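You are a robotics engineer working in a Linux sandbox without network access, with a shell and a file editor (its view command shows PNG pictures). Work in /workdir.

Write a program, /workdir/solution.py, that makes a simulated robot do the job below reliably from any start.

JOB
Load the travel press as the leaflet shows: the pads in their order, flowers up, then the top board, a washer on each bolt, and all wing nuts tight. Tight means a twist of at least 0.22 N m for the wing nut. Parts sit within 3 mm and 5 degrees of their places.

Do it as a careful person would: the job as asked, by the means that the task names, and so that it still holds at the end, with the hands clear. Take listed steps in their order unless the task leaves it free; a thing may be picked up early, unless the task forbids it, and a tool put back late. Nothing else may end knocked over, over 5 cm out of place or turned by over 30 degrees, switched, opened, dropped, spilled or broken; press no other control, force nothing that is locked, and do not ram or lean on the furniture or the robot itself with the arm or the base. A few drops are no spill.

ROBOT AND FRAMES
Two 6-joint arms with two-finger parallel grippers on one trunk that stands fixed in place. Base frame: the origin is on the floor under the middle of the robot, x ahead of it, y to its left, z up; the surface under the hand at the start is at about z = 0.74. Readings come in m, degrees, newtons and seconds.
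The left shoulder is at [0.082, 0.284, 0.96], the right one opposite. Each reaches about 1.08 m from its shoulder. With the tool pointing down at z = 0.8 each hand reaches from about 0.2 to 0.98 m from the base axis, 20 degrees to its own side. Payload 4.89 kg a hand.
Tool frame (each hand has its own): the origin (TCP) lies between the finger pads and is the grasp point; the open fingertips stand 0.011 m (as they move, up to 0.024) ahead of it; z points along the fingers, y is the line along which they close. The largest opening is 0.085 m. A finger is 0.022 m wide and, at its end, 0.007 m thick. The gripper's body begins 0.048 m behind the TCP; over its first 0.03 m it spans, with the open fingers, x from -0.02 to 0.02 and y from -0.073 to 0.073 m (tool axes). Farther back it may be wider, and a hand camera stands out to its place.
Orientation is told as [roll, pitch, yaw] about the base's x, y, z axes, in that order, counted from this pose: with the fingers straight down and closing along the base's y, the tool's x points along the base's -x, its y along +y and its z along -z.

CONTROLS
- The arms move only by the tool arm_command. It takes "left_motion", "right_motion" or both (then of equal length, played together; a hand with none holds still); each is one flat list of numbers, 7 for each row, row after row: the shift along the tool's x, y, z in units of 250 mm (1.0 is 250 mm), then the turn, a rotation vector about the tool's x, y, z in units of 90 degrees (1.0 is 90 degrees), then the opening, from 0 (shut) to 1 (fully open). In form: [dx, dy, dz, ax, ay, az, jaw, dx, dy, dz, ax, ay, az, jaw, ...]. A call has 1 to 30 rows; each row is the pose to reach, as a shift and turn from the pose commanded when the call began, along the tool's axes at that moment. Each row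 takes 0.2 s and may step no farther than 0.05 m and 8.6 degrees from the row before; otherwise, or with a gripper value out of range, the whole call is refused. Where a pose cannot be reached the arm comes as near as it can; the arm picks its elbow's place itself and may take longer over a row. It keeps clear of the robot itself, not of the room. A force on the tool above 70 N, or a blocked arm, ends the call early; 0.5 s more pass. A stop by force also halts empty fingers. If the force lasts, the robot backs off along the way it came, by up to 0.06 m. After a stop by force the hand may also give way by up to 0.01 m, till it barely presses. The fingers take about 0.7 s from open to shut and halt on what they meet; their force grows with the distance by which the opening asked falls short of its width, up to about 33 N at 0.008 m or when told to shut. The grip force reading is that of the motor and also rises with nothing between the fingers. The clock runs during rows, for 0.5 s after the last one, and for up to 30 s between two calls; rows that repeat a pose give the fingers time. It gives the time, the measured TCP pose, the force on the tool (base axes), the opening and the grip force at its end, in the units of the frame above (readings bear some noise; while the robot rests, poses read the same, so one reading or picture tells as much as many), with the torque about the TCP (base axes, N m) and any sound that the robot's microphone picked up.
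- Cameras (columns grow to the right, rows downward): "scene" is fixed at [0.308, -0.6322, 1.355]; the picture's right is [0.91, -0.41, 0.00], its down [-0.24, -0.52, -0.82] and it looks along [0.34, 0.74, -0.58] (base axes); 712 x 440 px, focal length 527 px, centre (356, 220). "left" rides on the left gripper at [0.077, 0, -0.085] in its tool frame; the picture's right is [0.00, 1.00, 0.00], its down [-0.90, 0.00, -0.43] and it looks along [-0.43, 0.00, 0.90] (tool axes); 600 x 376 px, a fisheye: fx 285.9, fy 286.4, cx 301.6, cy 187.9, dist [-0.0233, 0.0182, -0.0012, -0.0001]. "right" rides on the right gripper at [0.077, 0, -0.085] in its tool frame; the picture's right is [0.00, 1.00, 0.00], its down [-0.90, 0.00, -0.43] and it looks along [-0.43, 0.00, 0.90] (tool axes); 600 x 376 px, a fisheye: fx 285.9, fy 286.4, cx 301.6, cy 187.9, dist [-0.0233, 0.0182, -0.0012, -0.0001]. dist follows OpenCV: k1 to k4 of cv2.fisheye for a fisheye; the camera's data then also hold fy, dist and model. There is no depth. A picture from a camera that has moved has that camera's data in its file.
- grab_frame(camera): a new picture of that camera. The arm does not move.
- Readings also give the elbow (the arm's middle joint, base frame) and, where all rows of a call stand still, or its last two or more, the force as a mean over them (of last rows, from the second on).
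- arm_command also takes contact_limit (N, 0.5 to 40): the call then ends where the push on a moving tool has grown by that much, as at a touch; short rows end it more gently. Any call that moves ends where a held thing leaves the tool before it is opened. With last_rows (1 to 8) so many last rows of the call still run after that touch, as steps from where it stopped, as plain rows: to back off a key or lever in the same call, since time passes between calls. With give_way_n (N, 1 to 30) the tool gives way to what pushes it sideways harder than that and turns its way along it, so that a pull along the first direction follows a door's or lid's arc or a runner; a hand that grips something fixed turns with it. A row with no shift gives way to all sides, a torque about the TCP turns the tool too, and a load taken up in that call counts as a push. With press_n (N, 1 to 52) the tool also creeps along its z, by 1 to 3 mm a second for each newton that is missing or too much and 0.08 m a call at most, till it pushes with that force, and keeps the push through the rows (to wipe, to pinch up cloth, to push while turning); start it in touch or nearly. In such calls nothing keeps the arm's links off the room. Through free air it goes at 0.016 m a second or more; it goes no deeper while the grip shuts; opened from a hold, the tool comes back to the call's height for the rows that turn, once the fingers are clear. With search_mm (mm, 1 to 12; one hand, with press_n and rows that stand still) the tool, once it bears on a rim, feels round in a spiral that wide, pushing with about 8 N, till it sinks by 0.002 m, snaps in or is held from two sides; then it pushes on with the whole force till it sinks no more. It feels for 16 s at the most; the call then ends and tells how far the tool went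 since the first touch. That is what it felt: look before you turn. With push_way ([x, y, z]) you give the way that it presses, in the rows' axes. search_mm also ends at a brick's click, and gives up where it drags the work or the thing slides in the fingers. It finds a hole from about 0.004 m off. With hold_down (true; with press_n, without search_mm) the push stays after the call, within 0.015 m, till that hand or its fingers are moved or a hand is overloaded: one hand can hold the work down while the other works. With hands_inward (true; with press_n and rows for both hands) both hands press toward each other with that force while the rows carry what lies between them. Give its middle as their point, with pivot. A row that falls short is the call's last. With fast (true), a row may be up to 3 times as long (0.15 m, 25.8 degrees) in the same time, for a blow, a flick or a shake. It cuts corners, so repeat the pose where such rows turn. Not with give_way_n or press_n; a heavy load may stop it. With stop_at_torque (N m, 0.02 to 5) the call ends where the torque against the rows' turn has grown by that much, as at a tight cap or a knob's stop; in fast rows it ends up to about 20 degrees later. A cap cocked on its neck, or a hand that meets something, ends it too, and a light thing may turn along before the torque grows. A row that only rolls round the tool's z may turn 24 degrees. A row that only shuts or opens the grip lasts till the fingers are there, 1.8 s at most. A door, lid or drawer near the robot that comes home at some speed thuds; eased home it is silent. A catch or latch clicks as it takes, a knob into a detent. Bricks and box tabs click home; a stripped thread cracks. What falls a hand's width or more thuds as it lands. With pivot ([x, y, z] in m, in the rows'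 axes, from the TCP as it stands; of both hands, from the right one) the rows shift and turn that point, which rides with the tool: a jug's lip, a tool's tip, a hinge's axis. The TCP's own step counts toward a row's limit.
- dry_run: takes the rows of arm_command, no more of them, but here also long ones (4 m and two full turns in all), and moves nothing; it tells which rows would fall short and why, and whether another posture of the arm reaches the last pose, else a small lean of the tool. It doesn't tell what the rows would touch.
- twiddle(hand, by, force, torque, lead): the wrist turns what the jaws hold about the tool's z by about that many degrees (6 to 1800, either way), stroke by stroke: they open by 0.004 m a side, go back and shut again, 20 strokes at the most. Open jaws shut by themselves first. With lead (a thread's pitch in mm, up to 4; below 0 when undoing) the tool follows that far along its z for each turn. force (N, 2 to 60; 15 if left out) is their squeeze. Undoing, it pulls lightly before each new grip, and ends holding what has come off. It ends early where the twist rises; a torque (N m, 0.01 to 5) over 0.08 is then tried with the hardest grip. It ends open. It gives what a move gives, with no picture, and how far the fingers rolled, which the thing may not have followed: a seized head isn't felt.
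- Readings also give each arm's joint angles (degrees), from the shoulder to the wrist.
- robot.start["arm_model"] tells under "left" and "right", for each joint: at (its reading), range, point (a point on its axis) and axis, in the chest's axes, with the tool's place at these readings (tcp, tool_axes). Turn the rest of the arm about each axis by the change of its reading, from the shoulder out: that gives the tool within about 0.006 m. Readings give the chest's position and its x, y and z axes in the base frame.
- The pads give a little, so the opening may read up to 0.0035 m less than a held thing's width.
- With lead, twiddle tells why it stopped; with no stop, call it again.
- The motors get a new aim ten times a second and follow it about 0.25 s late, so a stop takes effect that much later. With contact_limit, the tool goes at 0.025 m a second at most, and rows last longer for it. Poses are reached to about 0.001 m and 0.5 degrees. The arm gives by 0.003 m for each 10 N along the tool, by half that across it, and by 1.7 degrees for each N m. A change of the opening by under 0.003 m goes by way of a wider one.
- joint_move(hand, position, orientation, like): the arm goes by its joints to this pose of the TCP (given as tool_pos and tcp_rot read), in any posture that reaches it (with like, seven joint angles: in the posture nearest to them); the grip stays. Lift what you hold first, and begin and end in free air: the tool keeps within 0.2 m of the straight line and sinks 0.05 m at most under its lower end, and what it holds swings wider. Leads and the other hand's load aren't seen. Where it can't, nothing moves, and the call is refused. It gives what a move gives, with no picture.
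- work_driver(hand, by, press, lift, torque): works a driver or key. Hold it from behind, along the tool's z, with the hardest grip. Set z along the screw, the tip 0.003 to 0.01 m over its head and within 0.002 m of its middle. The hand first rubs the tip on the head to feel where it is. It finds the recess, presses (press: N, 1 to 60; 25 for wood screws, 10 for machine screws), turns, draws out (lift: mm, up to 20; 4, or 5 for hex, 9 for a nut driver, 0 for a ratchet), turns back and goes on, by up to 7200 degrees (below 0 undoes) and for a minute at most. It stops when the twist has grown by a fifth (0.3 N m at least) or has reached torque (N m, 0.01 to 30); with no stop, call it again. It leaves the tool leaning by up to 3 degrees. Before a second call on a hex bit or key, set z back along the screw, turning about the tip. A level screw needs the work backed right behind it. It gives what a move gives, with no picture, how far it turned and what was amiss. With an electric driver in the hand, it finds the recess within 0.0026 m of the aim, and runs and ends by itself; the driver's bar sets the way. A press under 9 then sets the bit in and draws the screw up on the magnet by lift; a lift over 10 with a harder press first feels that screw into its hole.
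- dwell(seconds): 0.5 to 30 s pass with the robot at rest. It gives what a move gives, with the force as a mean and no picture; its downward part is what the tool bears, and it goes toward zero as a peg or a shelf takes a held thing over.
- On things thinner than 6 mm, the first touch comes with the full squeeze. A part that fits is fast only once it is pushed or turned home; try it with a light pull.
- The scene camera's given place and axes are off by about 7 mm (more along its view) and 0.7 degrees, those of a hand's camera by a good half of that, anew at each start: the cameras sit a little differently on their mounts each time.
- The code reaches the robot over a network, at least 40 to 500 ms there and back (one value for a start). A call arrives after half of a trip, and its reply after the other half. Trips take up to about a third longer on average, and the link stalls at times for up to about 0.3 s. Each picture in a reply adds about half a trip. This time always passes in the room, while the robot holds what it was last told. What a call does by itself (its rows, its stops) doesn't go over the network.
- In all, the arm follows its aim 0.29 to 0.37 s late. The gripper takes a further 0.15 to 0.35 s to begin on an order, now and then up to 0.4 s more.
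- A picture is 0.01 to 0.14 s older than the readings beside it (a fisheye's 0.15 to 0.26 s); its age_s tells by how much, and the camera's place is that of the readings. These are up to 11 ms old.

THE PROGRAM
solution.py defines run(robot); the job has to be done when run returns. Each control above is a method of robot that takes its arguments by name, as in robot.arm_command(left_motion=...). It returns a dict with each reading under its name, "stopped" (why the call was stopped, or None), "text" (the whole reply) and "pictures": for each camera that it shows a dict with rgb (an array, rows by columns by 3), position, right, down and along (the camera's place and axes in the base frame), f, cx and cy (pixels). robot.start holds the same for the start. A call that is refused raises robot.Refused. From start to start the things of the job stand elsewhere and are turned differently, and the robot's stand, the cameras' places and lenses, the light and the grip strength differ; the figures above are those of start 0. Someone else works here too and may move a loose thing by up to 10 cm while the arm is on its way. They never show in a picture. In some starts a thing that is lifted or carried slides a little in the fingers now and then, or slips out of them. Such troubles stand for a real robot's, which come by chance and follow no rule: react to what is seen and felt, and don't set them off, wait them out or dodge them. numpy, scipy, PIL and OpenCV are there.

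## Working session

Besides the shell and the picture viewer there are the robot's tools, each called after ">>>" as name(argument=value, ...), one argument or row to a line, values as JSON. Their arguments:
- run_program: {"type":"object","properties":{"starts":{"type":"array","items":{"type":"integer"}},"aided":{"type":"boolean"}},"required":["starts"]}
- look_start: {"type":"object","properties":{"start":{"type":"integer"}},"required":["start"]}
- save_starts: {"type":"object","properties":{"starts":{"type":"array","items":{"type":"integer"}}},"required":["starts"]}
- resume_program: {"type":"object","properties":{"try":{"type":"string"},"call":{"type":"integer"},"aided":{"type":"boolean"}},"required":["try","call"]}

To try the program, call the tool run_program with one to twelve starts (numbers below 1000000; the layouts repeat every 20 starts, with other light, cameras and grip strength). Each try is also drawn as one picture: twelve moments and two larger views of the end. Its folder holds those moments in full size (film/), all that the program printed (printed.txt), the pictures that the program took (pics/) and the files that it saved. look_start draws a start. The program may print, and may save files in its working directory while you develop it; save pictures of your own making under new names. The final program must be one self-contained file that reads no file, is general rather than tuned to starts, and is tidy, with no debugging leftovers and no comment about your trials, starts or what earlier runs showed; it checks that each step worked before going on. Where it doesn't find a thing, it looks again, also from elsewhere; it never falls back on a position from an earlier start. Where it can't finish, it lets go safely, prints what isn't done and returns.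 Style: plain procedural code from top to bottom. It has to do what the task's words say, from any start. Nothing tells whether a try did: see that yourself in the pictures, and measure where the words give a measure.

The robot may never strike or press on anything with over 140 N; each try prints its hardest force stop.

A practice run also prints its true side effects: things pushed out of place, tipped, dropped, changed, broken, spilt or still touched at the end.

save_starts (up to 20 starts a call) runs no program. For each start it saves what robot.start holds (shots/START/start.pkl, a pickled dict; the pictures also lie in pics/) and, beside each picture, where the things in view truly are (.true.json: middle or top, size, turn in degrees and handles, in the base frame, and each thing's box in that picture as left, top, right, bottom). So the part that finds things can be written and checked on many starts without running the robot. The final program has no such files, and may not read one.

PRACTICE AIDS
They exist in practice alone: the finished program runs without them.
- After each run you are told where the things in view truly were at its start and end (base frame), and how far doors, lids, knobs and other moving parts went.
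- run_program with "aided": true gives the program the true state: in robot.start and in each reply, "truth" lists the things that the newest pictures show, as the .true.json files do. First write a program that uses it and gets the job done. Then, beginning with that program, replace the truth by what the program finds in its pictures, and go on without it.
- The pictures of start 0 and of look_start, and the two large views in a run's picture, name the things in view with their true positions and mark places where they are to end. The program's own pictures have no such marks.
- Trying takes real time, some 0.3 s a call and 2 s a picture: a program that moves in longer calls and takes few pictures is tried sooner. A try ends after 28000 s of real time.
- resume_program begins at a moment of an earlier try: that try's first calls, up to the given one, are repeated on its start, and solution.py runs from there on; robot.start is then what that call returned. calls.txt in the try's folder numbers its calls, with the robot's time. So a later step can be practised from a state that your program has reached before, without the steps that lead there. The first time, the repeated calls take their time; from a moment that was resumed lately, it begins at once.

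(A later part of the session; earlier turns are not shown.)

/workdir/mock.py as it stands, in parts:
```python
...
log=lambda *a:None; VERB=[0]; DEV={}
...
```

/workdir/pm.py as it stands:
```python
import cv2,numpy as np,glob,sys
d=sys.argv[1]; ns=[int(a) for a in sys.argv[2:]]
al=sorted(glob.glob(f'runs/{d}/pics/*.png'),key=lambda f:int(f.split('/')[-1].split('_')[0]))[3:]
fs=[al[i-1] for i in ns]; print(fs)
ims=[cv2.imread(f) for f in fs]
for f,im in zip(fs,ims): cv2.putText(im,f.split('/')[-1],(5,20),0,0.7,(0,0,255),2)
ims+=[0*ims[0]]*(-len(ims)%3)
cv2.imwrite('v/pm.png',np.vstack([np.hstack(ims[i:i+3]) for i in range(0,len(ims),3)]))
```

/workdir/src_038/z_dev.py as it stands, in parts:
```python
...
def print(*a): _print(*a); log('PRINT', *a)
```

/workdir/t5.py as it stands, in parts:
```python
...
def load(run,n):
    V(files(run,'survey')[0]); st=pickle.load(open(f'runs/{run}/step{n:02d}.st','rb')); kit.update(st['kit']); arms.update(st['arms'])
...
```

View /workdir/v/z.png

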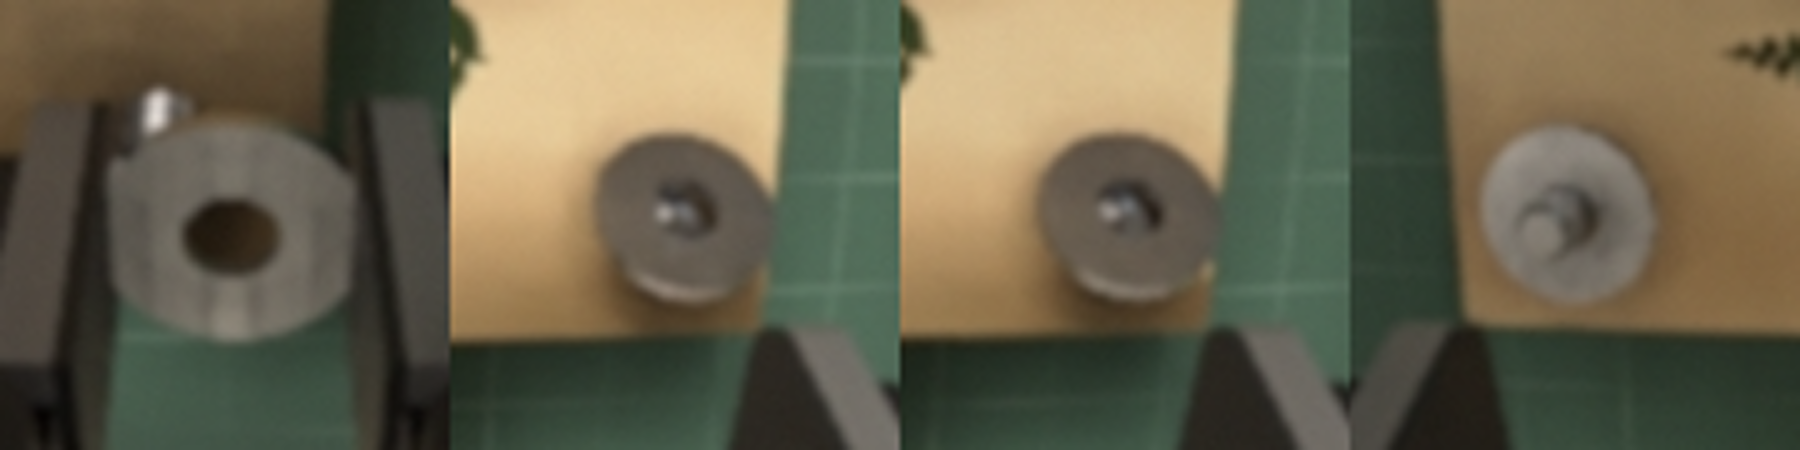

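View /workdir/v/pm2.png

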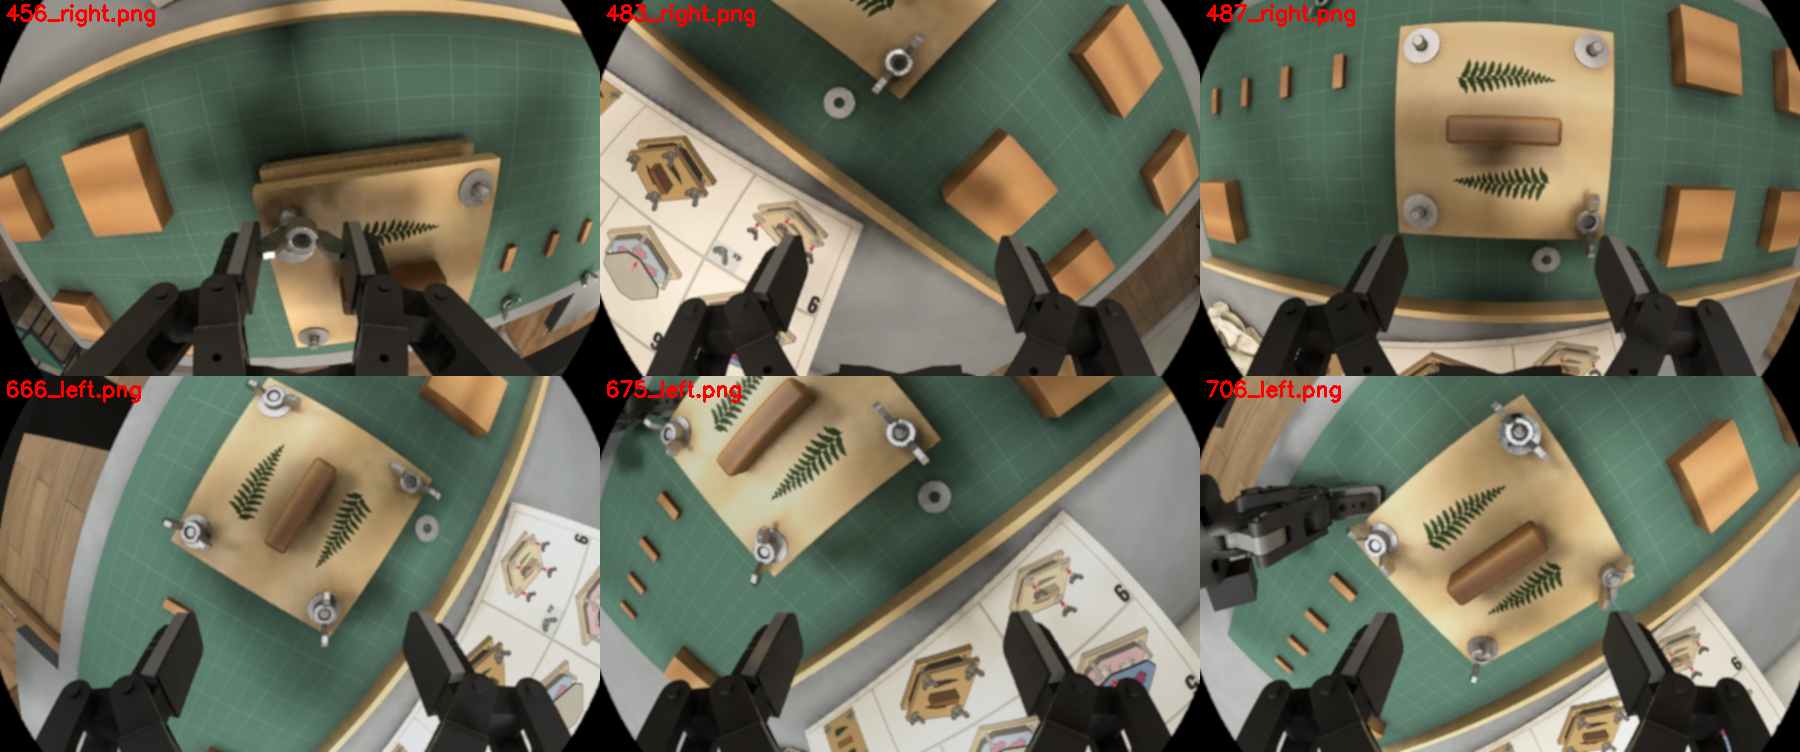

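```bash
cd /workdir; for s in 212 218 210; do echo $s; grep grab_frame runs/038_start$s/calls.txt | awk 'NR>58{printf "%d:%s@%s ", NR,$1,$2}'; echo; done; grep -v "arm_command$\|dwell$\|dry_run$\|grab_frame$" runs/038_start212/calls.txt; python - <<'E'
import glob,json
for s in (212,218):
    al=sorted(glob.glob(f'/workdir/runs/038_start{s}/pics/*.json'),key=lambda f:int(f.split('/')[-1].split('_')[0]))[3:]
    print(s,' '.join(f"{i+1}{f[-10:-5].strip('_')[0]}({json.load(open(f))['position'][0]*1000:.0f},{json.load(open(f))['position'][1]*1000:.0f},{json.load(open(f))['position'][2]*1000:.0f})" for i,f in enumerate(al) if i>57))
E
```

```text
212
59:386@670.8 60:390@677.0 61:394@681.8 62:398@686.9 63:409@723.9 64:434@806.7 65:438@812.5 66:442@819.3 67:446@824.2 68:450@829.3 69:464@869.7 70:468@875.6 71:472@880.4 72:476@885.6 73:480@890.6 74:484@896.8 75:488@901.9 76:492@907.3 77:496@912.3 78:500@923.9 79:504@928.7 80:508@933.7 81:522@975.2 82:547@1055.7 83:551@1061.5 84:555@1068.1 85:559@1072.9 86:563@1078.1 87:574@1108.7 88:599@1193.1 89:603@1199.0 90:607@1205.6 91:611@1210.5 92:615@1215.6 93:619@1233.5 94:623@1238.4 95:627@1243.5 96:639@1280.8 97:643@1286.8 98:647@1291.7 99:651@1297.0 100:655@1302.0 101:659@1308.3 102:663@1313.4 103:667@1318.7 104:671@1323.7 105:675@1335.1 106:679@1340.2 107:683@1345.2 108:702@1396.9 109:706@1402.9 110:710@1407.6 111:714@1412.8 112:718@1417.8 113:722@1424.1 114:726@1429.3 115:730@1434.7 116:734@1439.7 117:738@1450.7 118:742@1455.5 119:746@1460.5 120:763@1510.8 121:767@1516.8 122:771@1522.8 123:786@1560.8 124:790@1566.7 125:794@1571.5 126:798@1576.8 127:802@1581.8 128:806@1588.3 129:810@1593.3 130:814@1598.4 131:818@1603.5 132:822@1615.2 133:827@1627.0 134:831@1634.9 135:848@1674.5 136:852@1680.5 137:856@1686.6 138:871@1721.7 139:897@1804.0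 140:901@1809.7 141:907@1821.6 142:916@1841.6 143:957@1918.6 144:999@1998.2 145:1010@2022.4 146:1050@2092.7 147:1086@2169.0 148:1095@2189.1 149:1124@2238.3 150:1146@2274.4 151:1156@2297.3 152:1180@2332.0 153:1199@2365.0 154:1209@2386.2 155:1228@2416.2 156:1247@2449.2 157:1258@2473.8 
218
59:378@568.2 60:388@581.6 61:392@587.8 62:396@591.8 63:400@595.8 64:414@638.6 65:418@643.6 66:422@648.7 67:432@674.9 68:457@748.5 69:461@753.4 70:467@763.9 71:471@767.7 72:475@771.7 73:490@808.7 74:494@813.7 75:498@818.7 76:510@848.2 77:535@923.0 78:539@927.9 79:543@932.5 80:547@936.2 81:551@940.2 82:566@980.3 83:570@985.4 84:574@990.4 85:585@1016.3 86:610@1090.8 87:614@1095.7 88:618@1101.3 89:622@1105.0 90:626@1109.1 91:648@1157.6 92:652@1162.6 93:656@1167.7 94:669@1196.5 95:694@1274.2 96:698@1279.1 97:704@1289.7 98:713@1308.9 99:752@1377.2 100:794@1451.1 101:804@1471.2 102:838@1528.9 103:871@1587.1 104:881@1607.3 105:896@1626.3 106:914@1656.9 107:926@1684.5 108:937@1705.6 109:952@1724.3 110:969@1753.7 111:981@1782.0 112:992@1802.8 113:1007@1821.3 114:1024@1850.5 115:1033@1870.0 116:1061@1903.0 117:1080@1934.9 118:1090@1954.9 119:1105@1974.6 120:1122@2004.9 121:1133@2031.8 122:1143@2051.9 123:1157@2070.2 124:1175@2100.9 125:1186@2121.3 126:1204@2149.9 
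210
59:380@598.4 60:387@608.2 61:391@614.9 62:395@619.0 63:399@623.3 64:412@663.6 65:437@741.0 66:441@745.6 67:446@756.2 68:450@760.3 69:454@764.6 70:469@798.4 71:495@877.3 72:499@882.3 73:503@888.4 74:507@892.5 75:511@896.8 76:524@929.5 77:549@1009.6 78:553@1014.9 79:557@1020.0 80:561@1024.1 81:565@1028.4 82:575@1055.2 83:600@1133.7 84:604@1138.9 85:610@1150.2 86:620@1170.3 87:660@1237.2 88:712@1323.9 89:723@1346.9 90:768@1419.8 91:799@1479.7 92:809@1500.0 93:837@1547.1 94:855@1580.7 95:866@1603.4 96:889@1633.9 97:908@1664.8 98:918@1685.0 99:933@1706.9 100:954@1743.6 101:966@1767.5 
212 59r(500,118,968) 60r(344,26,916) 61r(286,88,908) 62r(286,-31,910) 63r(632,168,918) 64r(555,173,965) 65r(500,119,968) 66r(532,-315,918) 67r(474,-255,907) 68r(474,-372,908) 69l(501,121,966) 70l(562,401,1058) 71l(402,418,1057) 72l(402,170,1057) 73l(582,169,1058) 74r(582,-81,1060) 75r(380,-80,1060) 76r(400,-300,1059) 77r(582,-300,1060) 78r(341,103,917) 79r(283,165,908) 80r(284,45,910) 81r(524,175,919) 82r(447,174,965) 83r(499,119,968) 84r(499,-237,919) 85r(444,-175,909) 86r(442,-294,909) 87r(631,50,919) 88r(553,65,964) 89r(500,118,970) 90r(407,-313,917) 91r(352,-253,907) 92r(350,-370,909) 93r(374,-308,917) 94r(318,-248,908) 95r(316,-366,909) 96l(498,116,969) 97l(562,401,1060) 98l(401,419,1062) 99l(401,169,1059) 100l(582,169,1060) 101r(580,-81,1060) 102r(381,-79,1058) 103r(403,-302,1060) 104r(581,-299,1060) 105r(381,-318,919) 106r(324,-257,910) 107r(323,-375,908) 108l(502,119,967) 109l(562,400,1060) 110l(404,421,1058) 111l(402,170,1060) 112l(582,171,1058) 113r(579,-79,1058) 114r(378,-80,1059) 115r(399,-300,1061) 116r(579,-298,1060) 117r(378,-311,919) 118r(318,-251,909) 119r(318,-369,910) 120r(516,-21,917) 121r(483,57,908) 122r(442,-55,909) 123l(502,121,967) 124l(563,402,1059) 125l(403,421,1059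) 126l(402,172,1056) 127l(581,170,1057) 128r(581,-78,1059) 129r(380,-79,1061) 130r(401,-300,1060) 131r(582,-300,1059) 132r(527,-3,919) 133r(467,44,925) 134r(453,-37,910) 135r(518,-19,920) 136r(483,58,910) 137r(444,-53,910) 138r(524,56,919) 139r(446,65,965) 140r(499,118,968) 141l(497,116,1000) 142l(554,173,965) 143l(447,172,964) 144r(497,119,998) 145r(553,63,964) 146r(447,69,965) 147l(507,121,1000) 148l(564,170,966) 149l(452,178,965) 150r(500,118,1001) 151r(553,62,967) 152r(449,68,966) 153l(507,121,1000) 154l(566,172,965) 155l(455,177,964) 156r(500,121,1000) 157r(555,64,967)
218 59r(370,-78,911) 60r(501,-30,969) 61r(502,-458,920) 62r(443,-394,910) 63r(444,-512,910) 64r(522,-169,920) 65r(461,-107,908) 66r(463,-224,909) 67r(630,4,918) 68r(555,24,966) 69r(501,-30,970) 70l(397,3,919) 71l(336,64,909) 72l(337,-54,907) 73r(522,-171,920) 74r(463,-109,911) 75r(464,-228,910) 76r(523,11,919) 77r(448,24,964) 78r(503,-30,970) 79r(326,-150,921) 80r(267,-88,911) 81r(268,-206,911) 82r(523,-169,919) 83r(463,-107,909) 84r(463,-224,910) 85r(625,-117,919) 86r(553,-87,965) 87r(499,-32,970) 88r(312,-343,909) 89r(255,-284,901) 90r(255,-396,900) 91r(519,-171,920) 92r(485,-92,910) 93r(444,-203,910) 94r(519,-111,920) 95r(446,-88,965) 96r(500,-32,968) 97l(498,-35,998) 98l(553,21,964) 99l(446,22,964) 100r(499,-35,1000) 101r(558,-81,966) 102r(450,-78,965) 103l(509,-24,1000) 104l(566,27,966) 105l(455,32,964) 106r(505,-25,999) 107l(508,-25,999) 108l(567,26,964) 109l(458,33,964) 110r(506,-25,1001) 111l(508,-26,999) 112l(566,23,966) 113l(460,34,964) 114r(505,-24,1000) 115r(549,-83,965) 116r(445,-71,966) 117l(506,-23,998) 118l(568,21,965) 119l(461,40,964) 120r(502,-24,1000) 121l(511,-24,999) 122l(573,21,964) 123l(465,36,965) 124r(507,-26,999) 125r(554,-88,966) 126r(448,-68,966)
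```

```bash
cd /workdir; sed -n 450,464p runs/038_start212/calls.txt | tr '\n' ';'; echo; sed -n 627,639p runs/038_start212/calls.txt | tr '\n' ';'; echo;  sed -n 905,926p runs/038_start218/calls.txt | tr '\n' ';'; python pm.py 038_start212 66 67 77 93 94 105; cp v/pm.png v/pm2.png; python pm.py 038_start218 100 106 107 110 114 115
```

```text
450 829.3 s grab_frame;451 843.9 s dry_run;452 844.3 s dry_run;453 848.9 s arm_command;454 850.1 s arm_command;455 852.2 s arm_command;456 853.4 s arm_command;457 855.6 s arm_command;458 857.5 s arm_command;459 859.6 s arm_command;460 863.8 s arm_command;461 864.2 s dry_run;462 868.0 s arm_command;463 869.3 s dwell;464 869.7 s grab_frame;
627 1243.5 s grab_frame;628 1256.4 s dry_run;629 1256.8 s dry_run;630 1262.0 s arm_command;631 1264.1 s arm_command;632 1266.5 s arm_command;633 1268.0 s arm_command;634 1270.1 s arm_command;635 1275.0 s arm_command;636 1275.3 s dry_run;637 1279.1 s arm_command;638 1280.4 s dwell;639 1280.8 s grab_frame;
905 1641.9 s arm_command;906 1643.2 s arm_command;907 1644.7 s arm_command;908 1646.6 s arm_command;909 1646.7 s dry_run;910 1650.7 s arm_command;911 1650.8 s dry_run;912 1655.6 s arm_command;913 1656.8 s dwell;914 1656.9 s grab_frame;915 1657.6 s dry_run;916 1657.8 s dry_run;917 1662.0 s arm_command;918 1667.1 s arm_command;919 1668.0 s arm_command;920 1671.6 s arm_command;921 1673.5 s arm_command;922 1678.8 s arm_command;923 1678.9 s dry_run;924 1683.3 s arm_command;925 1684.4 s dwell;926 1684.5 s grab_frame;['runs/038_start212/pics/490_right.png', 'runs/038_start212/pics/495_right.png', 'runs/038_start212/pics/546_right.png', 'runs/038_start212/pics/675_right.png', 'runs/038_start212/pics/679_right.png', 'runs/038_start212/pics/733_right.png']
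['runs/038_start218/pics/855_right.png', 'runs/038_start218/pics/977_right.png', 'runs/038_start218/pics/989_left.png', 'runs/038_start218/pics/1033_right.png', 'runs/038_start218/pics/1089_right.png', 'runs/038_start218/pics/1098_right.png']
```

View /workdir/v/pm2.png

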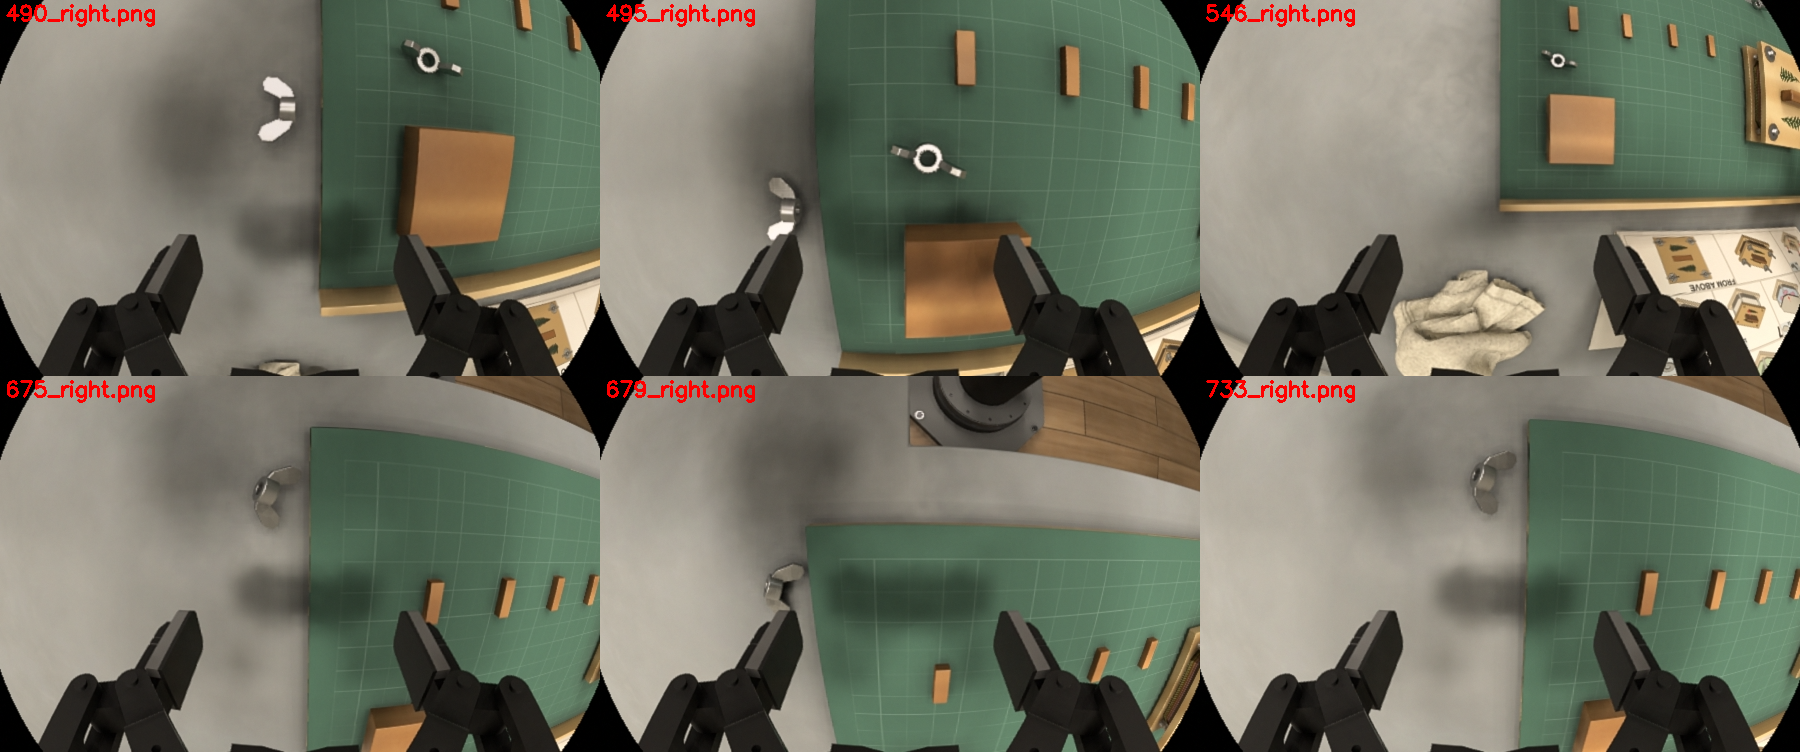

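View /workdir/v/pm.png

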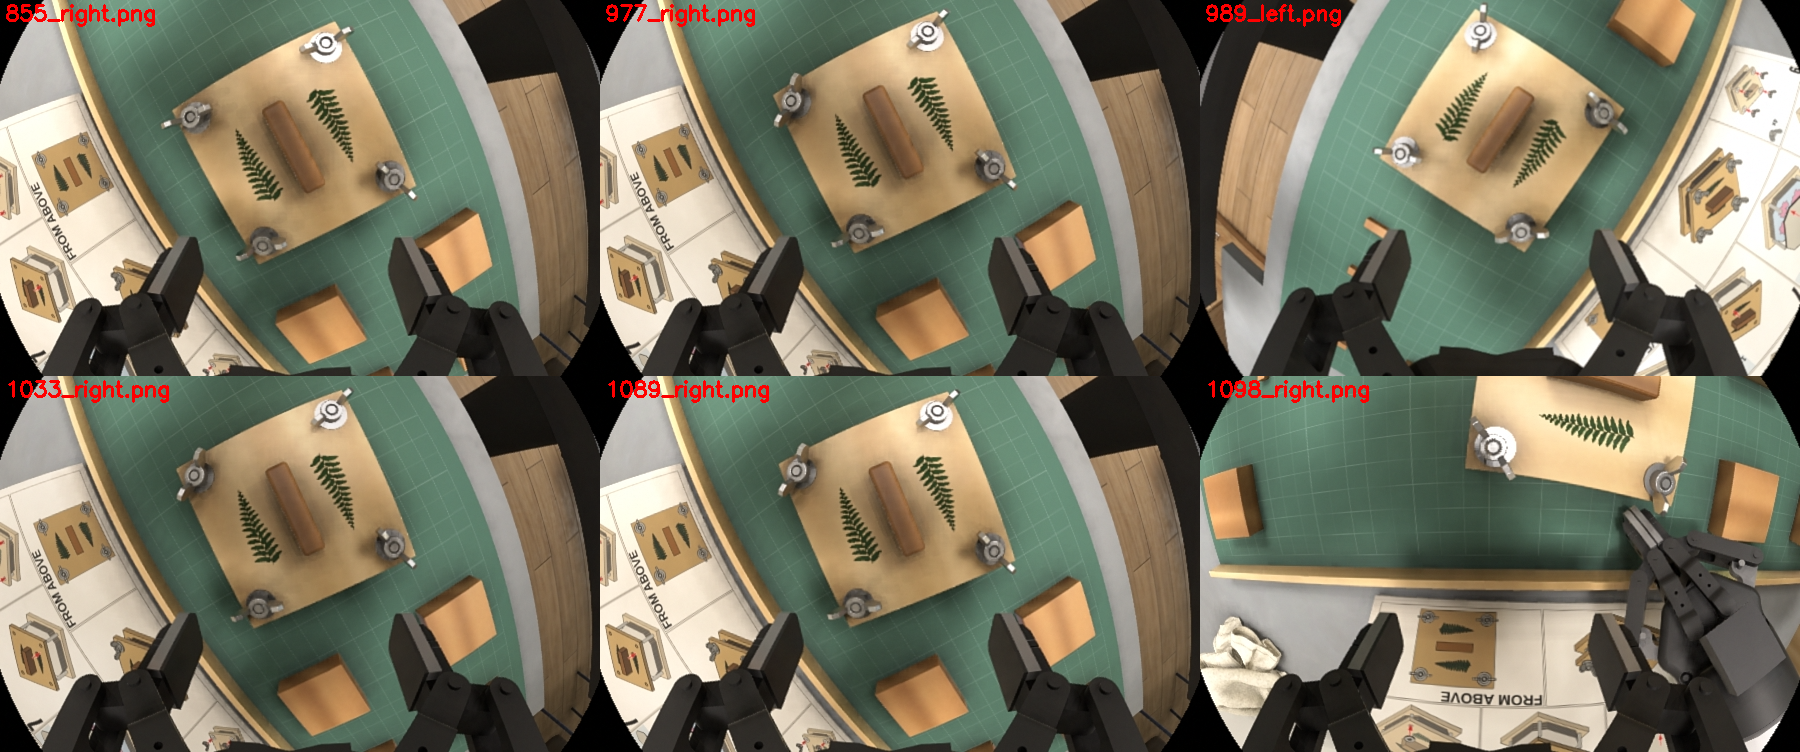

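```bash
cd /workdir; for s in 132 129 133; do echo == $s; grep -h "^aside\|put_aside" runs/037_start$s/log.txt | grep -v "DRY" | sed 's/start_nut.screw_on.take_nut.stand_nut.//' | cut -c1-170 | head -11; done; echo; grep -h "brace_press/sink l" runs/037_start1*/log.txt | sed 's/tighten_nuts.tighten_nut.//' | cut -c1-130 | head -40
```

```text
== 132
aside right [[0.5338, -0.3338, 0.7658], [180.0, 25.0, -93.0]] [[0.5559, -0.0333, 0.7681], [180.0, -63.3, 135.0]]
461 908.9 put_aside/pick_up/come_down/travel/steer r [533.8,-334.7,790.8] [0.2,-24.7,87.0] [-0.6,-0.3,-0.7] T 0.01 o 49.3 0.0  
462 911.1 put_aside/pick_up/come_down/sink r [533.5,-334.5,771.1] [0.2,-24.7,87.0] [0.8,0.7,-0.2] T 0.02 o 49.3 0.1  
463 913.8 put_aside/pick_up/come_down/sink r [533.6,-334.4,764.0] [0.2,-24.7,87.0] [0.3,-0.3,0.6] T -0.01 o 49.3 0.0 >> TOUCH 
464 916.1 put_aside/pick_up/grasp r [532.8,-335.0,767.8] [0.4,-24.8,86.9] [-1.3,0.9,12.8] T 0.03 o 15.1 34.7  | wing[533,-327,760]-32,100
465 918.1 put_aside/pick_up r [533.9,-333.9,794.9] [0.3,-24.6,86.9] [0.4,0.5,0.1] T 0.03 o 15.1 35.0  | wing[534,-325,787]-32,100
466 925.4 put_aside/travel/steer r [550.4,-108.5,882.2] [38.2,38.5,1.6] [0.4,0.0,0.3] T 0.01 o 15.1 34.3  | wing[548,-102,873]-56,39
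467 929.5 put_aside/travel/steer r [554.9,-34.4,786.3] [-1.1,63.3,-46.1] [-0.8,0.7,0.0] T -0.02 o 15.1 34.5  | wing[549,-29,778]-63,12
468 932.9 put_aside/sink r [554.6,-33.4,769.9] [-1.1,63.3,-46.1] [0.4,0.3,1.1] T -0.04 o 15.1 34.6 >> TOUCH | wing[549,-28,761]-63,12
469 934.5 put_aside/release r [554.7,-33.4,769.9] [-1.1,63.3,-46.1] [-1.4,0.2,-0.1] T 0.0 o 31.8 0.1  | wing[551,-30,759]-64,0
470 936.6 put_aside r [555.6,-33.3,810.0] [-1.0,63.3,-46.1] [1.1,0.9,0.5] T 0.01 o 31.8 0.0  
== 129
aside right [[0.6361, -0.3228, 0.774], [-180.0, 0.0, -128.5]] [[0.5692, -0.0236, 0.783], [-180.0, 0.0, -134.9]]
534 1062.8 put_aside/pick_up/come_down/travel/steer r [635.9,-322.3,798.0] [0.0,0.2,51.5] [0.3,0.4,-0.3] T 0.01 o 49.2 0.0  
535 1065.0 put_aside/pick_up/come_down/sink r [635.9,-322.9,778.3] [0.0,0.2,51.5] [0.6,0.7,0.3] T 0.0 o 49.2 0.1  
536 1067.4 put_aside/pick_up/come_down/sink r [636.3,-323.1,770.7] [0.0,0.2,51.5] [0.4,0.0,-0.1] T 0.01 o 49.2 0.1  
537 1069.1 put_aside/pick_up/grasp r [636.6,-323.2,771.8] [0.1,0.1,51.5] [-0.3,0.2,2.4] T 0.0 o 25.8 35.2  | wing[645,-322,748]-35,90
538 1070.9 put_aside/pick_up r [636.2,-322.6,800.5] [0.1,0.1,51.5] [1.0,-0.6,-0.7] T -0.01 o 25.8 34.5  | wing[645,-322,776]-35,90
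539 1076.4 put_aside/travel/steer r [569.3,-24.4,802.3] [0.1,0.1,45.3] [0.4,0.3,0.2] T 0.02 o 25.3 34.8  | wing[578,-25,778]-41,90
540 1079.8 put_aside/sink r [569.1,-24.1,781.1] [0.1,0.1,45.3] [0.8,-0.7,-0.1] T 0.02 o 25.3 34.9  | wing[578,-24,757]-41,90
541 1081.6 put_aside/release r [569.1,-24.1,781.1] [0.1,0.1,45.3] [-0.4,-0.1,-0.1] T 0.0 o 41.2 0.1  | wing[578,-25,756]-41,90
542 1083.6 put_aside r [569.0,-23.9,821.6] [0.1,0.1,45.3] [0.1,-0.7,-0.2] T -0.01 o 41.6 0.0  
aside right [[0.5729, -0.0301, 0.7748], [-180.0, 25.0, -128.8]] [[0.5856, -0.0328, 0.7674], [180.0, -65.0, 135.0]]
== 133
aside right [[1.0087, -0.2148, 0.7764], [-180.0, 25.0, -134.9]] [[0.55, 0.0546, 0.7854], [-180.0, 25.0, -134.9]]
474 769.9 put_aside/pick_up/come_down/travel/steer r [1009.9,-213.9,800.8] [0.0,-25.0,45.2] [0.4,0.0,-0.2] T -0.04 o 30.3 0.0  
475 770.8 put_aside/pick_up/come_down/centre r [1008.7,-214.4,800.6] [0.1,-25.0,45.2] [-0.5,-0.7,-0.1] T 0.0 o 30.3 0.1  
476 772.9 put_aside/pick_up/come_down/sink r [1009.1,-214.6,776.4] [0.1,-25.0,45.2] [0.3,0.5,0.0] T -0.01 o 30.3 0.0  
477 774.3 put_aside/pick_up/grasp r [1009.1,-214.6,776.5] [0.1,-25.0,45.2] [-0.3,0.3,0.4] T 0.0 o 3.5 35.1  | wing[1012,-212,750]46,0
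478 775.8 put_aside/pick_up r [1007.9,-213.9,806.0] [0.0,-25.0,45.2] [0.0,-0.3,-0.9] T -0.01 o 3.5 34.2  | wing[1011,-211,780]46,0
479 782.6 put_aside/travel/steer r [548.8,53.2,858.5] [0.0,-25.1,45.2] [0.5,0.1,0.1] T 0.01 o 3.5 34.9  | wing[552,56,833]46,1
480 784.0 put_aside/travel/steer r [548.5,53.9,804.0] [0.0,-25.0,45.2] [0.7,-0.2,-0.5] T 0.02 o 3.5 34.7  | wing[551,57,778]46,1
481 787.2 put_aside/sink r [551.1,54.6,785.3] [0.1,-25.0,45.2] [-0.7,-0.3,1.1] T 0.01 o 3.5 34.5 >> TOUCH | wing[554,57,759]46,1
482 788.5 put_aside/release r [551.1,54.7,785.3] [0.1,-25.0,45.2] [0.0,0.6,0.2] T -0.01 o 20.0 0.0  | wing[554,57,759]46,0
483 790.1 put_aside r [550.2,54.1,826.5] [0.0,-25.0,45.2] [0.3,0.2,-0.9] T -0.01 o 20.0 0.1  

718 1484.4 brace_press/sink l [756.8,185.3,776.9] [-0.1,-35.9,-137.4] [0.5,-0.1,-0.2] T 0.02 o 0.0 32.1  
838 1719.6 brace_press/sink l [758.7,184.0,776.2] [-0.1,-36.3,-139.8] [-0.3,-0.2,-0.5] T -0.02 o 0.1 32.4  
869 1541.8 brace_press/sink l [711.9,185.5,777.0] [0.0,-36.3,-138.7] [0.7,-0.3,0.3] T 0.01 o 0.0 21.3  
995 1760.7 brace_press/sink l [714.2,187.4,776.1] [-0.3,-36.0,-139.4] [0.1,0.0,-0.2] T -0.04 o 0.0 22.4  
690 1269.1 brace_press/sink l [705.0,236.2,776.3] [-0.1,-36.1,-135.5] [-0.5,0.7,-0.2] T 0.03 o 0.0 25.5  
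811 1487.7 brace_press/sink l [707.7,233.4,776.1] [-0.3,-36.0,-137.4] [0.2,-0.3,-0.4] T 0.0 o 0.0 23.7  
732 1326.0 brace_press/sink l [607.5,76.8,775.7] [-0.4,-36.1,-139.9] [-0.9,0.0,0.0] T 0.01 o 0.2 24.3  
862 1550.7 brace_press/sink l [607.6,79.0,777.8] [-0.1,-35.8,-138.7] [0.3,0.0,-0.3] T 0.0 o 0.0 24.8  
955 1703.1 brace_press/sink l [610.5,78.3,776.4] [-0.1,-35.8,-138.5] [-0.4,1.2,-0.1] T 0.04 o 0.0 25.4  
861 1792.8 brace_press/sink l [652.7,184.9,777.7] [-0.1,-36.1,-136.3] [-0.1,-0.2,-0.4] T 0.04 o 0.2 28.2  
986 2054.2 brace_press/sink l [652.4,184.5,775.6] [0.0,-35.9,-137.9] [-0.3,-0.5,0.0] T 0.01 o 0.0 28.6  
726 1341.9 brace_press/sink l [753.0,84.8,777.1] [0.0,-36.1,-136.6] [-0.6,0.8,0.3] T 0.03 o 0.0 25.9  
844 1552.7 brace_press/sink l [755.8,82.4,776.6] [-0.2,-36.1,-137.8] [-0.8,-0.2,1.5] T 0.02 o 0.0 25.3  
724 1581.8 brace_press/sink l [605.2,179.5,777.1] [-0.2,-36.1,-137.5] [-0.5,-0.3,-0.8] T 0.02 o 0.3 27.2  
854 1848.3 brace_press/sink l [608.3,177.1,777.3] [0.0,-35.8,-140.2] [-0.2,0.4,0.1] T 0.0 o 0.1 28.1  
810 1446.6 brace_press/sink l [727.9,205.3,776.5] [0.2,-36.0,-94.3] [0.3,-0.2,0.2] T 0.0 o 0.0 32.2  
953 1670.7 brace_press/sink l [733.6,209.6,777.1] [-0.2,-36.2,-97.1] [-0.1,0.4,0.1] T -0.03 o 0.0 32.4  
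836 1662.8 brace_press/sink l [602.3,184.9,776.9] [0.0,-36.2,-135.9] [0.6,0.1,-0.3] T 0.0 o 0.1 26.8  
966 1925.5 brace_press/sink l [604.8,183.1,776.9] [-0.2,-36.1,-137.6] [-0.3,0.3,0.0] T 0.02 o 0.1 26.1  
769 1565.5 brace_press/sink l [655.6,229.9,776.5] [-0.1,-36.0,-141.2] [0.3,0.5,0.5] T 0.0 o 0.0 34.0  
906 1840.4 brace_press/sink l [655.4,228.7,777.0] [-0.1,-36.1,-141.5] [0.1,0.1,-0.6] T -0.02 o 0.1 33.9  
999 2023.9 brace_press/sink l [656.2,228.7,777.4] [0.1,-36.0,-141.4] [0.1,0.0,-0.6] T -0.01 o 0.1 33.6  
775 1365.2 brace_press/sink l [657.1,178.1,776.3] [-0.1,-36.2,-140.1] [-0.1,0.9,-0.2] T 0.0 o 0.1 15.5  
908 1602.0 brace_press/sink l [658.6,179.0,776.9] [0.0,-36.1,-140.7] [0.2,0.6,-1.0] T -0.02 o 0.0 15.4  
1005 1761.4 brace_press/sink l [661.0,180.1,777.2] [0.0,-35.7,-139.3] [0.3,0.7,1.1] T -0.02 o 0.1 14.9  
711 1284.0 brace_press/sink l [703.1,240.4,777.6] [0.1,-35.9,-135.5] [-1.0,0.3,-0.6] T 0.01 o 0.0 32.4  
852 1518.6 brace_press/sink l [704.6,239.5,776.0] [-0.2,-36.3,-136.5] [-0.3,-0.2,-0.5] T 0.0 o 0.0 32.1  
```

```bash
cd /workdir; grep -h "^washer on" runs/03[07]_*/log.txt runs/02[034]_*/log.txt | awk '{printf "%.2f\n",$3}' | sort -n | tr '\n' ' '; echo; python - <<'E'
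import glob,re,numpy as np
out=[]
for f in sorted(glob.glob('/workdir/runs/03[07]_*/log.txt')):
    aim=None;cur=[]
    for l in open(f):
        if l.startswith('   = feel_bolt'): aim=eval(re.search(r'\[.*?\]',l)[0]); cur=[]
        if 'lay_washer/seat/sink' in l:
            p=eval(re.search(r'\[.*?\]',l)[0]); w=re.findall(r'washe\[[-\d,]+\]-?\d+,(\d+)',l)
            cur.append(f"{aim[2]*1000-p[2]:.1f}{'T' if 'TOUCH' in l else ''}/{max(map(int,w)) if w else ''}")
        if 'lay_washer/release' in l: out.append('>'.join(cur))
print(' '.join(out))
E
for c in 280 314 345 377; do sed -n "$((c-3)),$((c+1))p" runs/038_start206/calls.txt | tr '\n' ';'; echo; done; cat mock.py | head -40
```

```text
0.45 0.54 0.63 0.67 0.69 0.70 0.71 0.72 0.73 0.73 0.73 0.74 0.74 0.74 0.75 0.75 0.75 0.75 0.76 0.76 0.76 0.76 0.76 0.78 0.78 0.79 0.79 0.80 0.80 0.80 0.80 0.81 0.81 0.81 0.81 0.81 0.82 0.82 0.82 0.82 0.82 0.82 0.82 0.83 0.83 0.83 0.83 0.83 0.83 0.83 0.83 0.83 0.83 0.84 0.84 0.84 0.85 0.85 0.85 0.85 0.85 0.85 0.85 0.86 0.86 0.86 0.86 0.86 0.86 0.86 0.86 0.87 0.87 0.87 0.87 0.87 0.87 0.88 0.88 0.88 0.88 0.88 0.88 0.88 0.88 0.88 0.89 0.89 0.89 0.89 0.89 0.89 0.89 0.89 0.89 0.89 0.89 0.90 0.90 0.90 0.90 0.90 0.90 0.90 0.90 0.90 0.91 0.91 0.91 0.91 0.92 0.92 0.92 0.92 0.93 0.93 0.93 0.93 0.94 0.94 0.95 0.95 0.95 0.95 0.95 0.95 
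7.8/1 8.3/1 8.4/0 7.3/1 0.7T/1>0.7T/>0.7T/1>1.1T/>7.7/1 7.9/1 0.7T/0>1.2T/>7.4/0 0.8T/1>1.0T/>8.0/1 8.1/1 6.7T/1 7.8/1 7.7/1 8.4/1 7.7/0 8.1/1 7.6/0 7.8/1 7.7/1 8.0/1 0.9T/1>0.9T/>7.5/1 8.2/1 7.3/1 7.1/1 8.2/1 7.8/1 7.5/0 1.3T/0>7.9/0 7.1/0 8.3/1 7.3/1 6.7/1 7.3/0 7.9/1 0.9T/1>8.1/1 8.0/1 7.7/0 8.3/1 8.2/1 3.4T/1>7.1/1 8.2/1 0.0T/0>8.6/0 7.9/1 0.7T/1>0.6T/>8.0/1 6.2/0 -0.2T/0>-0.1T/0>0.0T/0>7.8/0 0.1T/1>-0.1T/>0.1T/>7.7/1 8.5/0 7.9/1 7.3/1 8.2/1 7.7/1 7.4/1 6.9/1 1.1T/1>7.2/1 0.1T/1>8.0/1 1.1T/1>7.7/1 8.2/0 7.6/1 7.3/0 7.2/1 8.2/1 6.9/0 6.0/1 7.9/1 7.6/0 7.7/1 0.9T/1>3.4T/1>1.2T/>7.8/1 7.8/0 0.6T/1>0.7T/>0.0T/1>7.7/1 8.1/0 6.8/0 7.1/1 8.5/0 6.9/0 0.8T/0>8.0/0 7.5/1 8.5/0 6.8/0 8.1/1 6.9/0 8.3/1 7.7/1 0.1T/0>7.9/0 7.7/1 6.8/1 1.0T/1>7.5/1 7.7/0 6.1T/2 0.3T/0>3.3T/0>6.9/0 7.9/0 7.6/1 7.7/1 8.0/0 7.3T/0 7.6/1 0.4T/0>0.2T/>7.8/0
277 515.2 s dwell;278 515.6 s grab_frame;279 517.7 s arm_command;280 520.5 s arm_command;281 521.9 s arm_command;
311 571.6 s dwell;312 572.0 s grab_frame;313 574.1 s arm_command;314 577.1 s arm_command;315 579.4 s arm_command;
342 623.6 s dwell;343 624.0 s grab_frame;344 626.1 s arm_command;345 628.9 s arm_command;346 630.5 s arm_command;
374 675.7 s dwell;375 676.1 s grab_frame;376 678.2 s arm_command;377 681.0 s arm_command;378 683.1 s arm_command;
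exec(open('t5.py').read().split("if __name__")[0])
log=lambda *a:None; VERB=[0]; DEV={}
def call(control,**a):
    r=dict(stopped=None,text='')
    if control=='arm_command':
        h='left' if 'left_motion' in a else 'right'; rows=np.array(a[h+'_motion']).reshape(-1,7); assert all(type(x)==float for x in a[h+'_motion'])
        P=np.vstack([np.zeros(3),rows[:,:3]])*.25; assert length(np.diff(P,axis=0)).max()<=.05 and 0<=rows[:,6].min() and rows[:,6].max()<=1
        p,R=chain(arms[h]['pose'],(P[-1],turned(rows[-1,3:6]*90)))
        rig[h+'_tool_pos']=p; rig[h+'_tcp_rot']=Rotation.from_matrix(R@DOWN).as_euler('xyz',degrees=True); rig[h+'_opening']=max(rows[-1,6]*OPEN,WIDTH[0])
        if VERB[0]: print('   ',sys._getframe(2).f_code.co_name,sys._getframe(3).f_code.co_name,h,len(rows),(p*1000).round(),rig[h+'_tcp_rot'].round(),round(rows[-1,6]*85),{k:v for k,v in a.items() if 'motion' not in k},round(hands_apart(h,(p,R)),3))
    return r
WIDTH=[.004]
def setup(run,n):
    VERB[0]=0
    load(run,n)
    for h in SIDE:
        arms[h].update(bracing=False,load=None); call('arm_command',**{h+'_motion':[0.]*6+[1.]})
_s=setup
def setup(*a): _s(*a); VERB[0]=1
picture=lambda hand:dict(hand=hand,image=None,pose=chain(measured(hand),(LENS,np.eye(3))))
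see_press=lambda v:True
measure_hold=lambda v,h:True
best_sighting=lambda v,n,h:kit['sheets'][n]
fit=lambda *a:(kit['press'],1)
```

```bash
cd /workdir; python - <<'E'
import glob,json
al=sorted(glob.glob(f'/workdir/runs/038_start206/pics/*.json'),key=lambda f:int(f.split('/')[-1].split('_')[0]))[3:]
for i in (43,48,53,58,63,69): print(i,json.load(open(al[i-1])))
E
cat t5.py | head -20; python pm.py 038_start206 43 48 53 58; python - <<'E'
import cv2,numpy as np,glob
al=sorted(glob.glob(f'/workdir/runs/038_start206/pics/*.png'),key=lambda f:int(f.split('/')[-1].split('_')[0]))[3:]
cv2.imwrite('/workdir/v/z.png',cv2.resize(np.hstack([cv2.imread(al[i-1])[200:290,255:345] for i in (43,48,53,58)]),None,fx=5,fy=5,interpolation=cv2.INTER_CUBIC))
E
```

```text
43 {'position': [0.5275, 0.0816, 0.9114], 'right': [-0.0068, 1.0, -0.0094], 'down': [0.9027, 0.0102, 0.4303], 'along': [0.4303, -0.0056, -0.9027], 'f': 285.9, 'cx': 301.6, 'cy': 187.9, 'fy': 286.4, 'dist': [-0.0233, 0.0182, -0.0012, -0.0001], 'model': 'fisheye', 'age_s': 0.17}
48 {'position': [0.4205, 0.0805, 0.9087], 'right': [-0.0132, 0.9999, -0.0102], 'down': [0.9017, 0.0163, 0.4321], 'along': [0.4321, -0.0036, -0.9018], 'f': 285.9, 'cx': 301.6, 'cy': 187.9, 'fy': 286.4, 'dist': [-0.0233, 0.0182, -0.0012, -0.0001], 'model': 'fisheye', 'age_s': 0.168}
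53 {'position': [0.5286, -0.0267, 0.9104], 'right': [-0.0047, 1.0, -0.0061], 'down': [0.9021, 0.0068, 0.4314], 'along': [0.4314, -0.0034, -0.9021], 'f': 285.9, 'cx': 301.6, 'cy': 187.9, 'fy': 286.4, 'dist': [-0.0233, 0.0182, -0.0012, -0.0001], 'model': 'fisheye', 'age_s': 0.174}
58 {'position': [0.421, -0.0274, 0.9104], 'right': [-0.0088, 1.0, -0.0058], 'down': [0.9019, 0.0105, 0.4318], 'along': [0.4319, -0.0014, -0.902], 'f': 285.9, 'cx': 301.6, 'cy': 187.9, 'fy': 286.4, 'dist': [-0.0233, 0.0182, -0.0012, -0.0001], 'model': 'fisheye', 'age_s': 0.189}
63 {'position': [0.6801, 0.0575, 0.9219], 'right': [-0.1423, -0.9898, 0.0093], 'down': [-0.894, 0.1325, 0.428], 'along': [-0.4249, 0.0526, -0.9037], 'f': 285.9, 'cx': 301.6, 'cy': 187.9, 'fy': 286.4, 'dist': [-0.0233, 0.0182, -0.0012, -0.0001], 'model': 'fisheye', 'age_s': 0.186}
69 {'position': [0.5745, 0.067, 0.9189], 'right': [-0.0476, -0.9989, 0.0085], 'down': [-0.9032, 0.0467, 0.4267], 'along': [-0.4266, 0.0127, -0.9044], 'f': 285.9, 'cx': 301.6, 'cy': 187.9, 'fy': 286.4, 'dist': [-0.0233, 0.0182, -0.0012, -0.0001], 'model': 'fisheye', 'age_s': 0.177}
exec(open('off.py').read())
def load(run,n):
    V(files(run,'survey')[0]); st=pickle.load(open(f'runs/{run}/step{n:02d}.st','rb')); kit.update(st['kit']); arms.update(st['arms'])
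def why(hand,row,but):
    if not reachable(hand,row): return -1,'reach'
    if clearance(hand,row[:2],row[2],but)==-1: return -1,'floor'
    names=set(b[0] for b in blocks())
    return min((round(1000*clearance(hand,row[:2],row[2],tuple(names-{n}))),n[:9]) for n in names if n not in but)
if __name__=='__main__':
  for run in ('015_start17','015_start4'):
    load(run,2); print(run,kit['mat'],kit['press'])
    for name,hand,side,roll in (('green','right',90,1),('yellow','left',-90,-1),('pink','left',-90,-1),('blue','left',-90,-1),('white','right',90,1)):
        for slope,tilt,off in ((45,21,0),(45,27,0),(52,27,0),(58,27,0),(52,27,-.01),(52,33,0)):
            hold=dict(hand=hand,side=side,roll=roll,turn=0,slope=slope,tilt=tilt,offset=off,depth=.016,swing=0)
            p,l=picking_way(*kit['sheets'][name],hold),laying_way(hold); but=(name,name+' stand')
            if name in('green','blue') or slope==45: print(name,slope,tilt,off,*[why(hand,r,but) for r in (p[0],p[5],p[-1])],'|',*[why(hand,r,but+('press',)) for r in (l[0],l[2],l[-1])])
        del kit['sheets'][name]; kit['stack']+=.004
  for run,n,hand in (('015_start9',18,'left'),('015_start18',16,'right')):
    load(run,n); side=SIDE[hand]
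    working = [upright(bolt_top((x, -side)) + UP * 0.02, yaw) for x in (1, -1) for yaw in (-90, 0, 90)]
['runs/038_start206/pics/319_right.png', 'runs/038_start206/pics/355_right.png', 'runs/038_start206/pics/387_right.png', 'runs/038_start206/pics/421_right.png']
```

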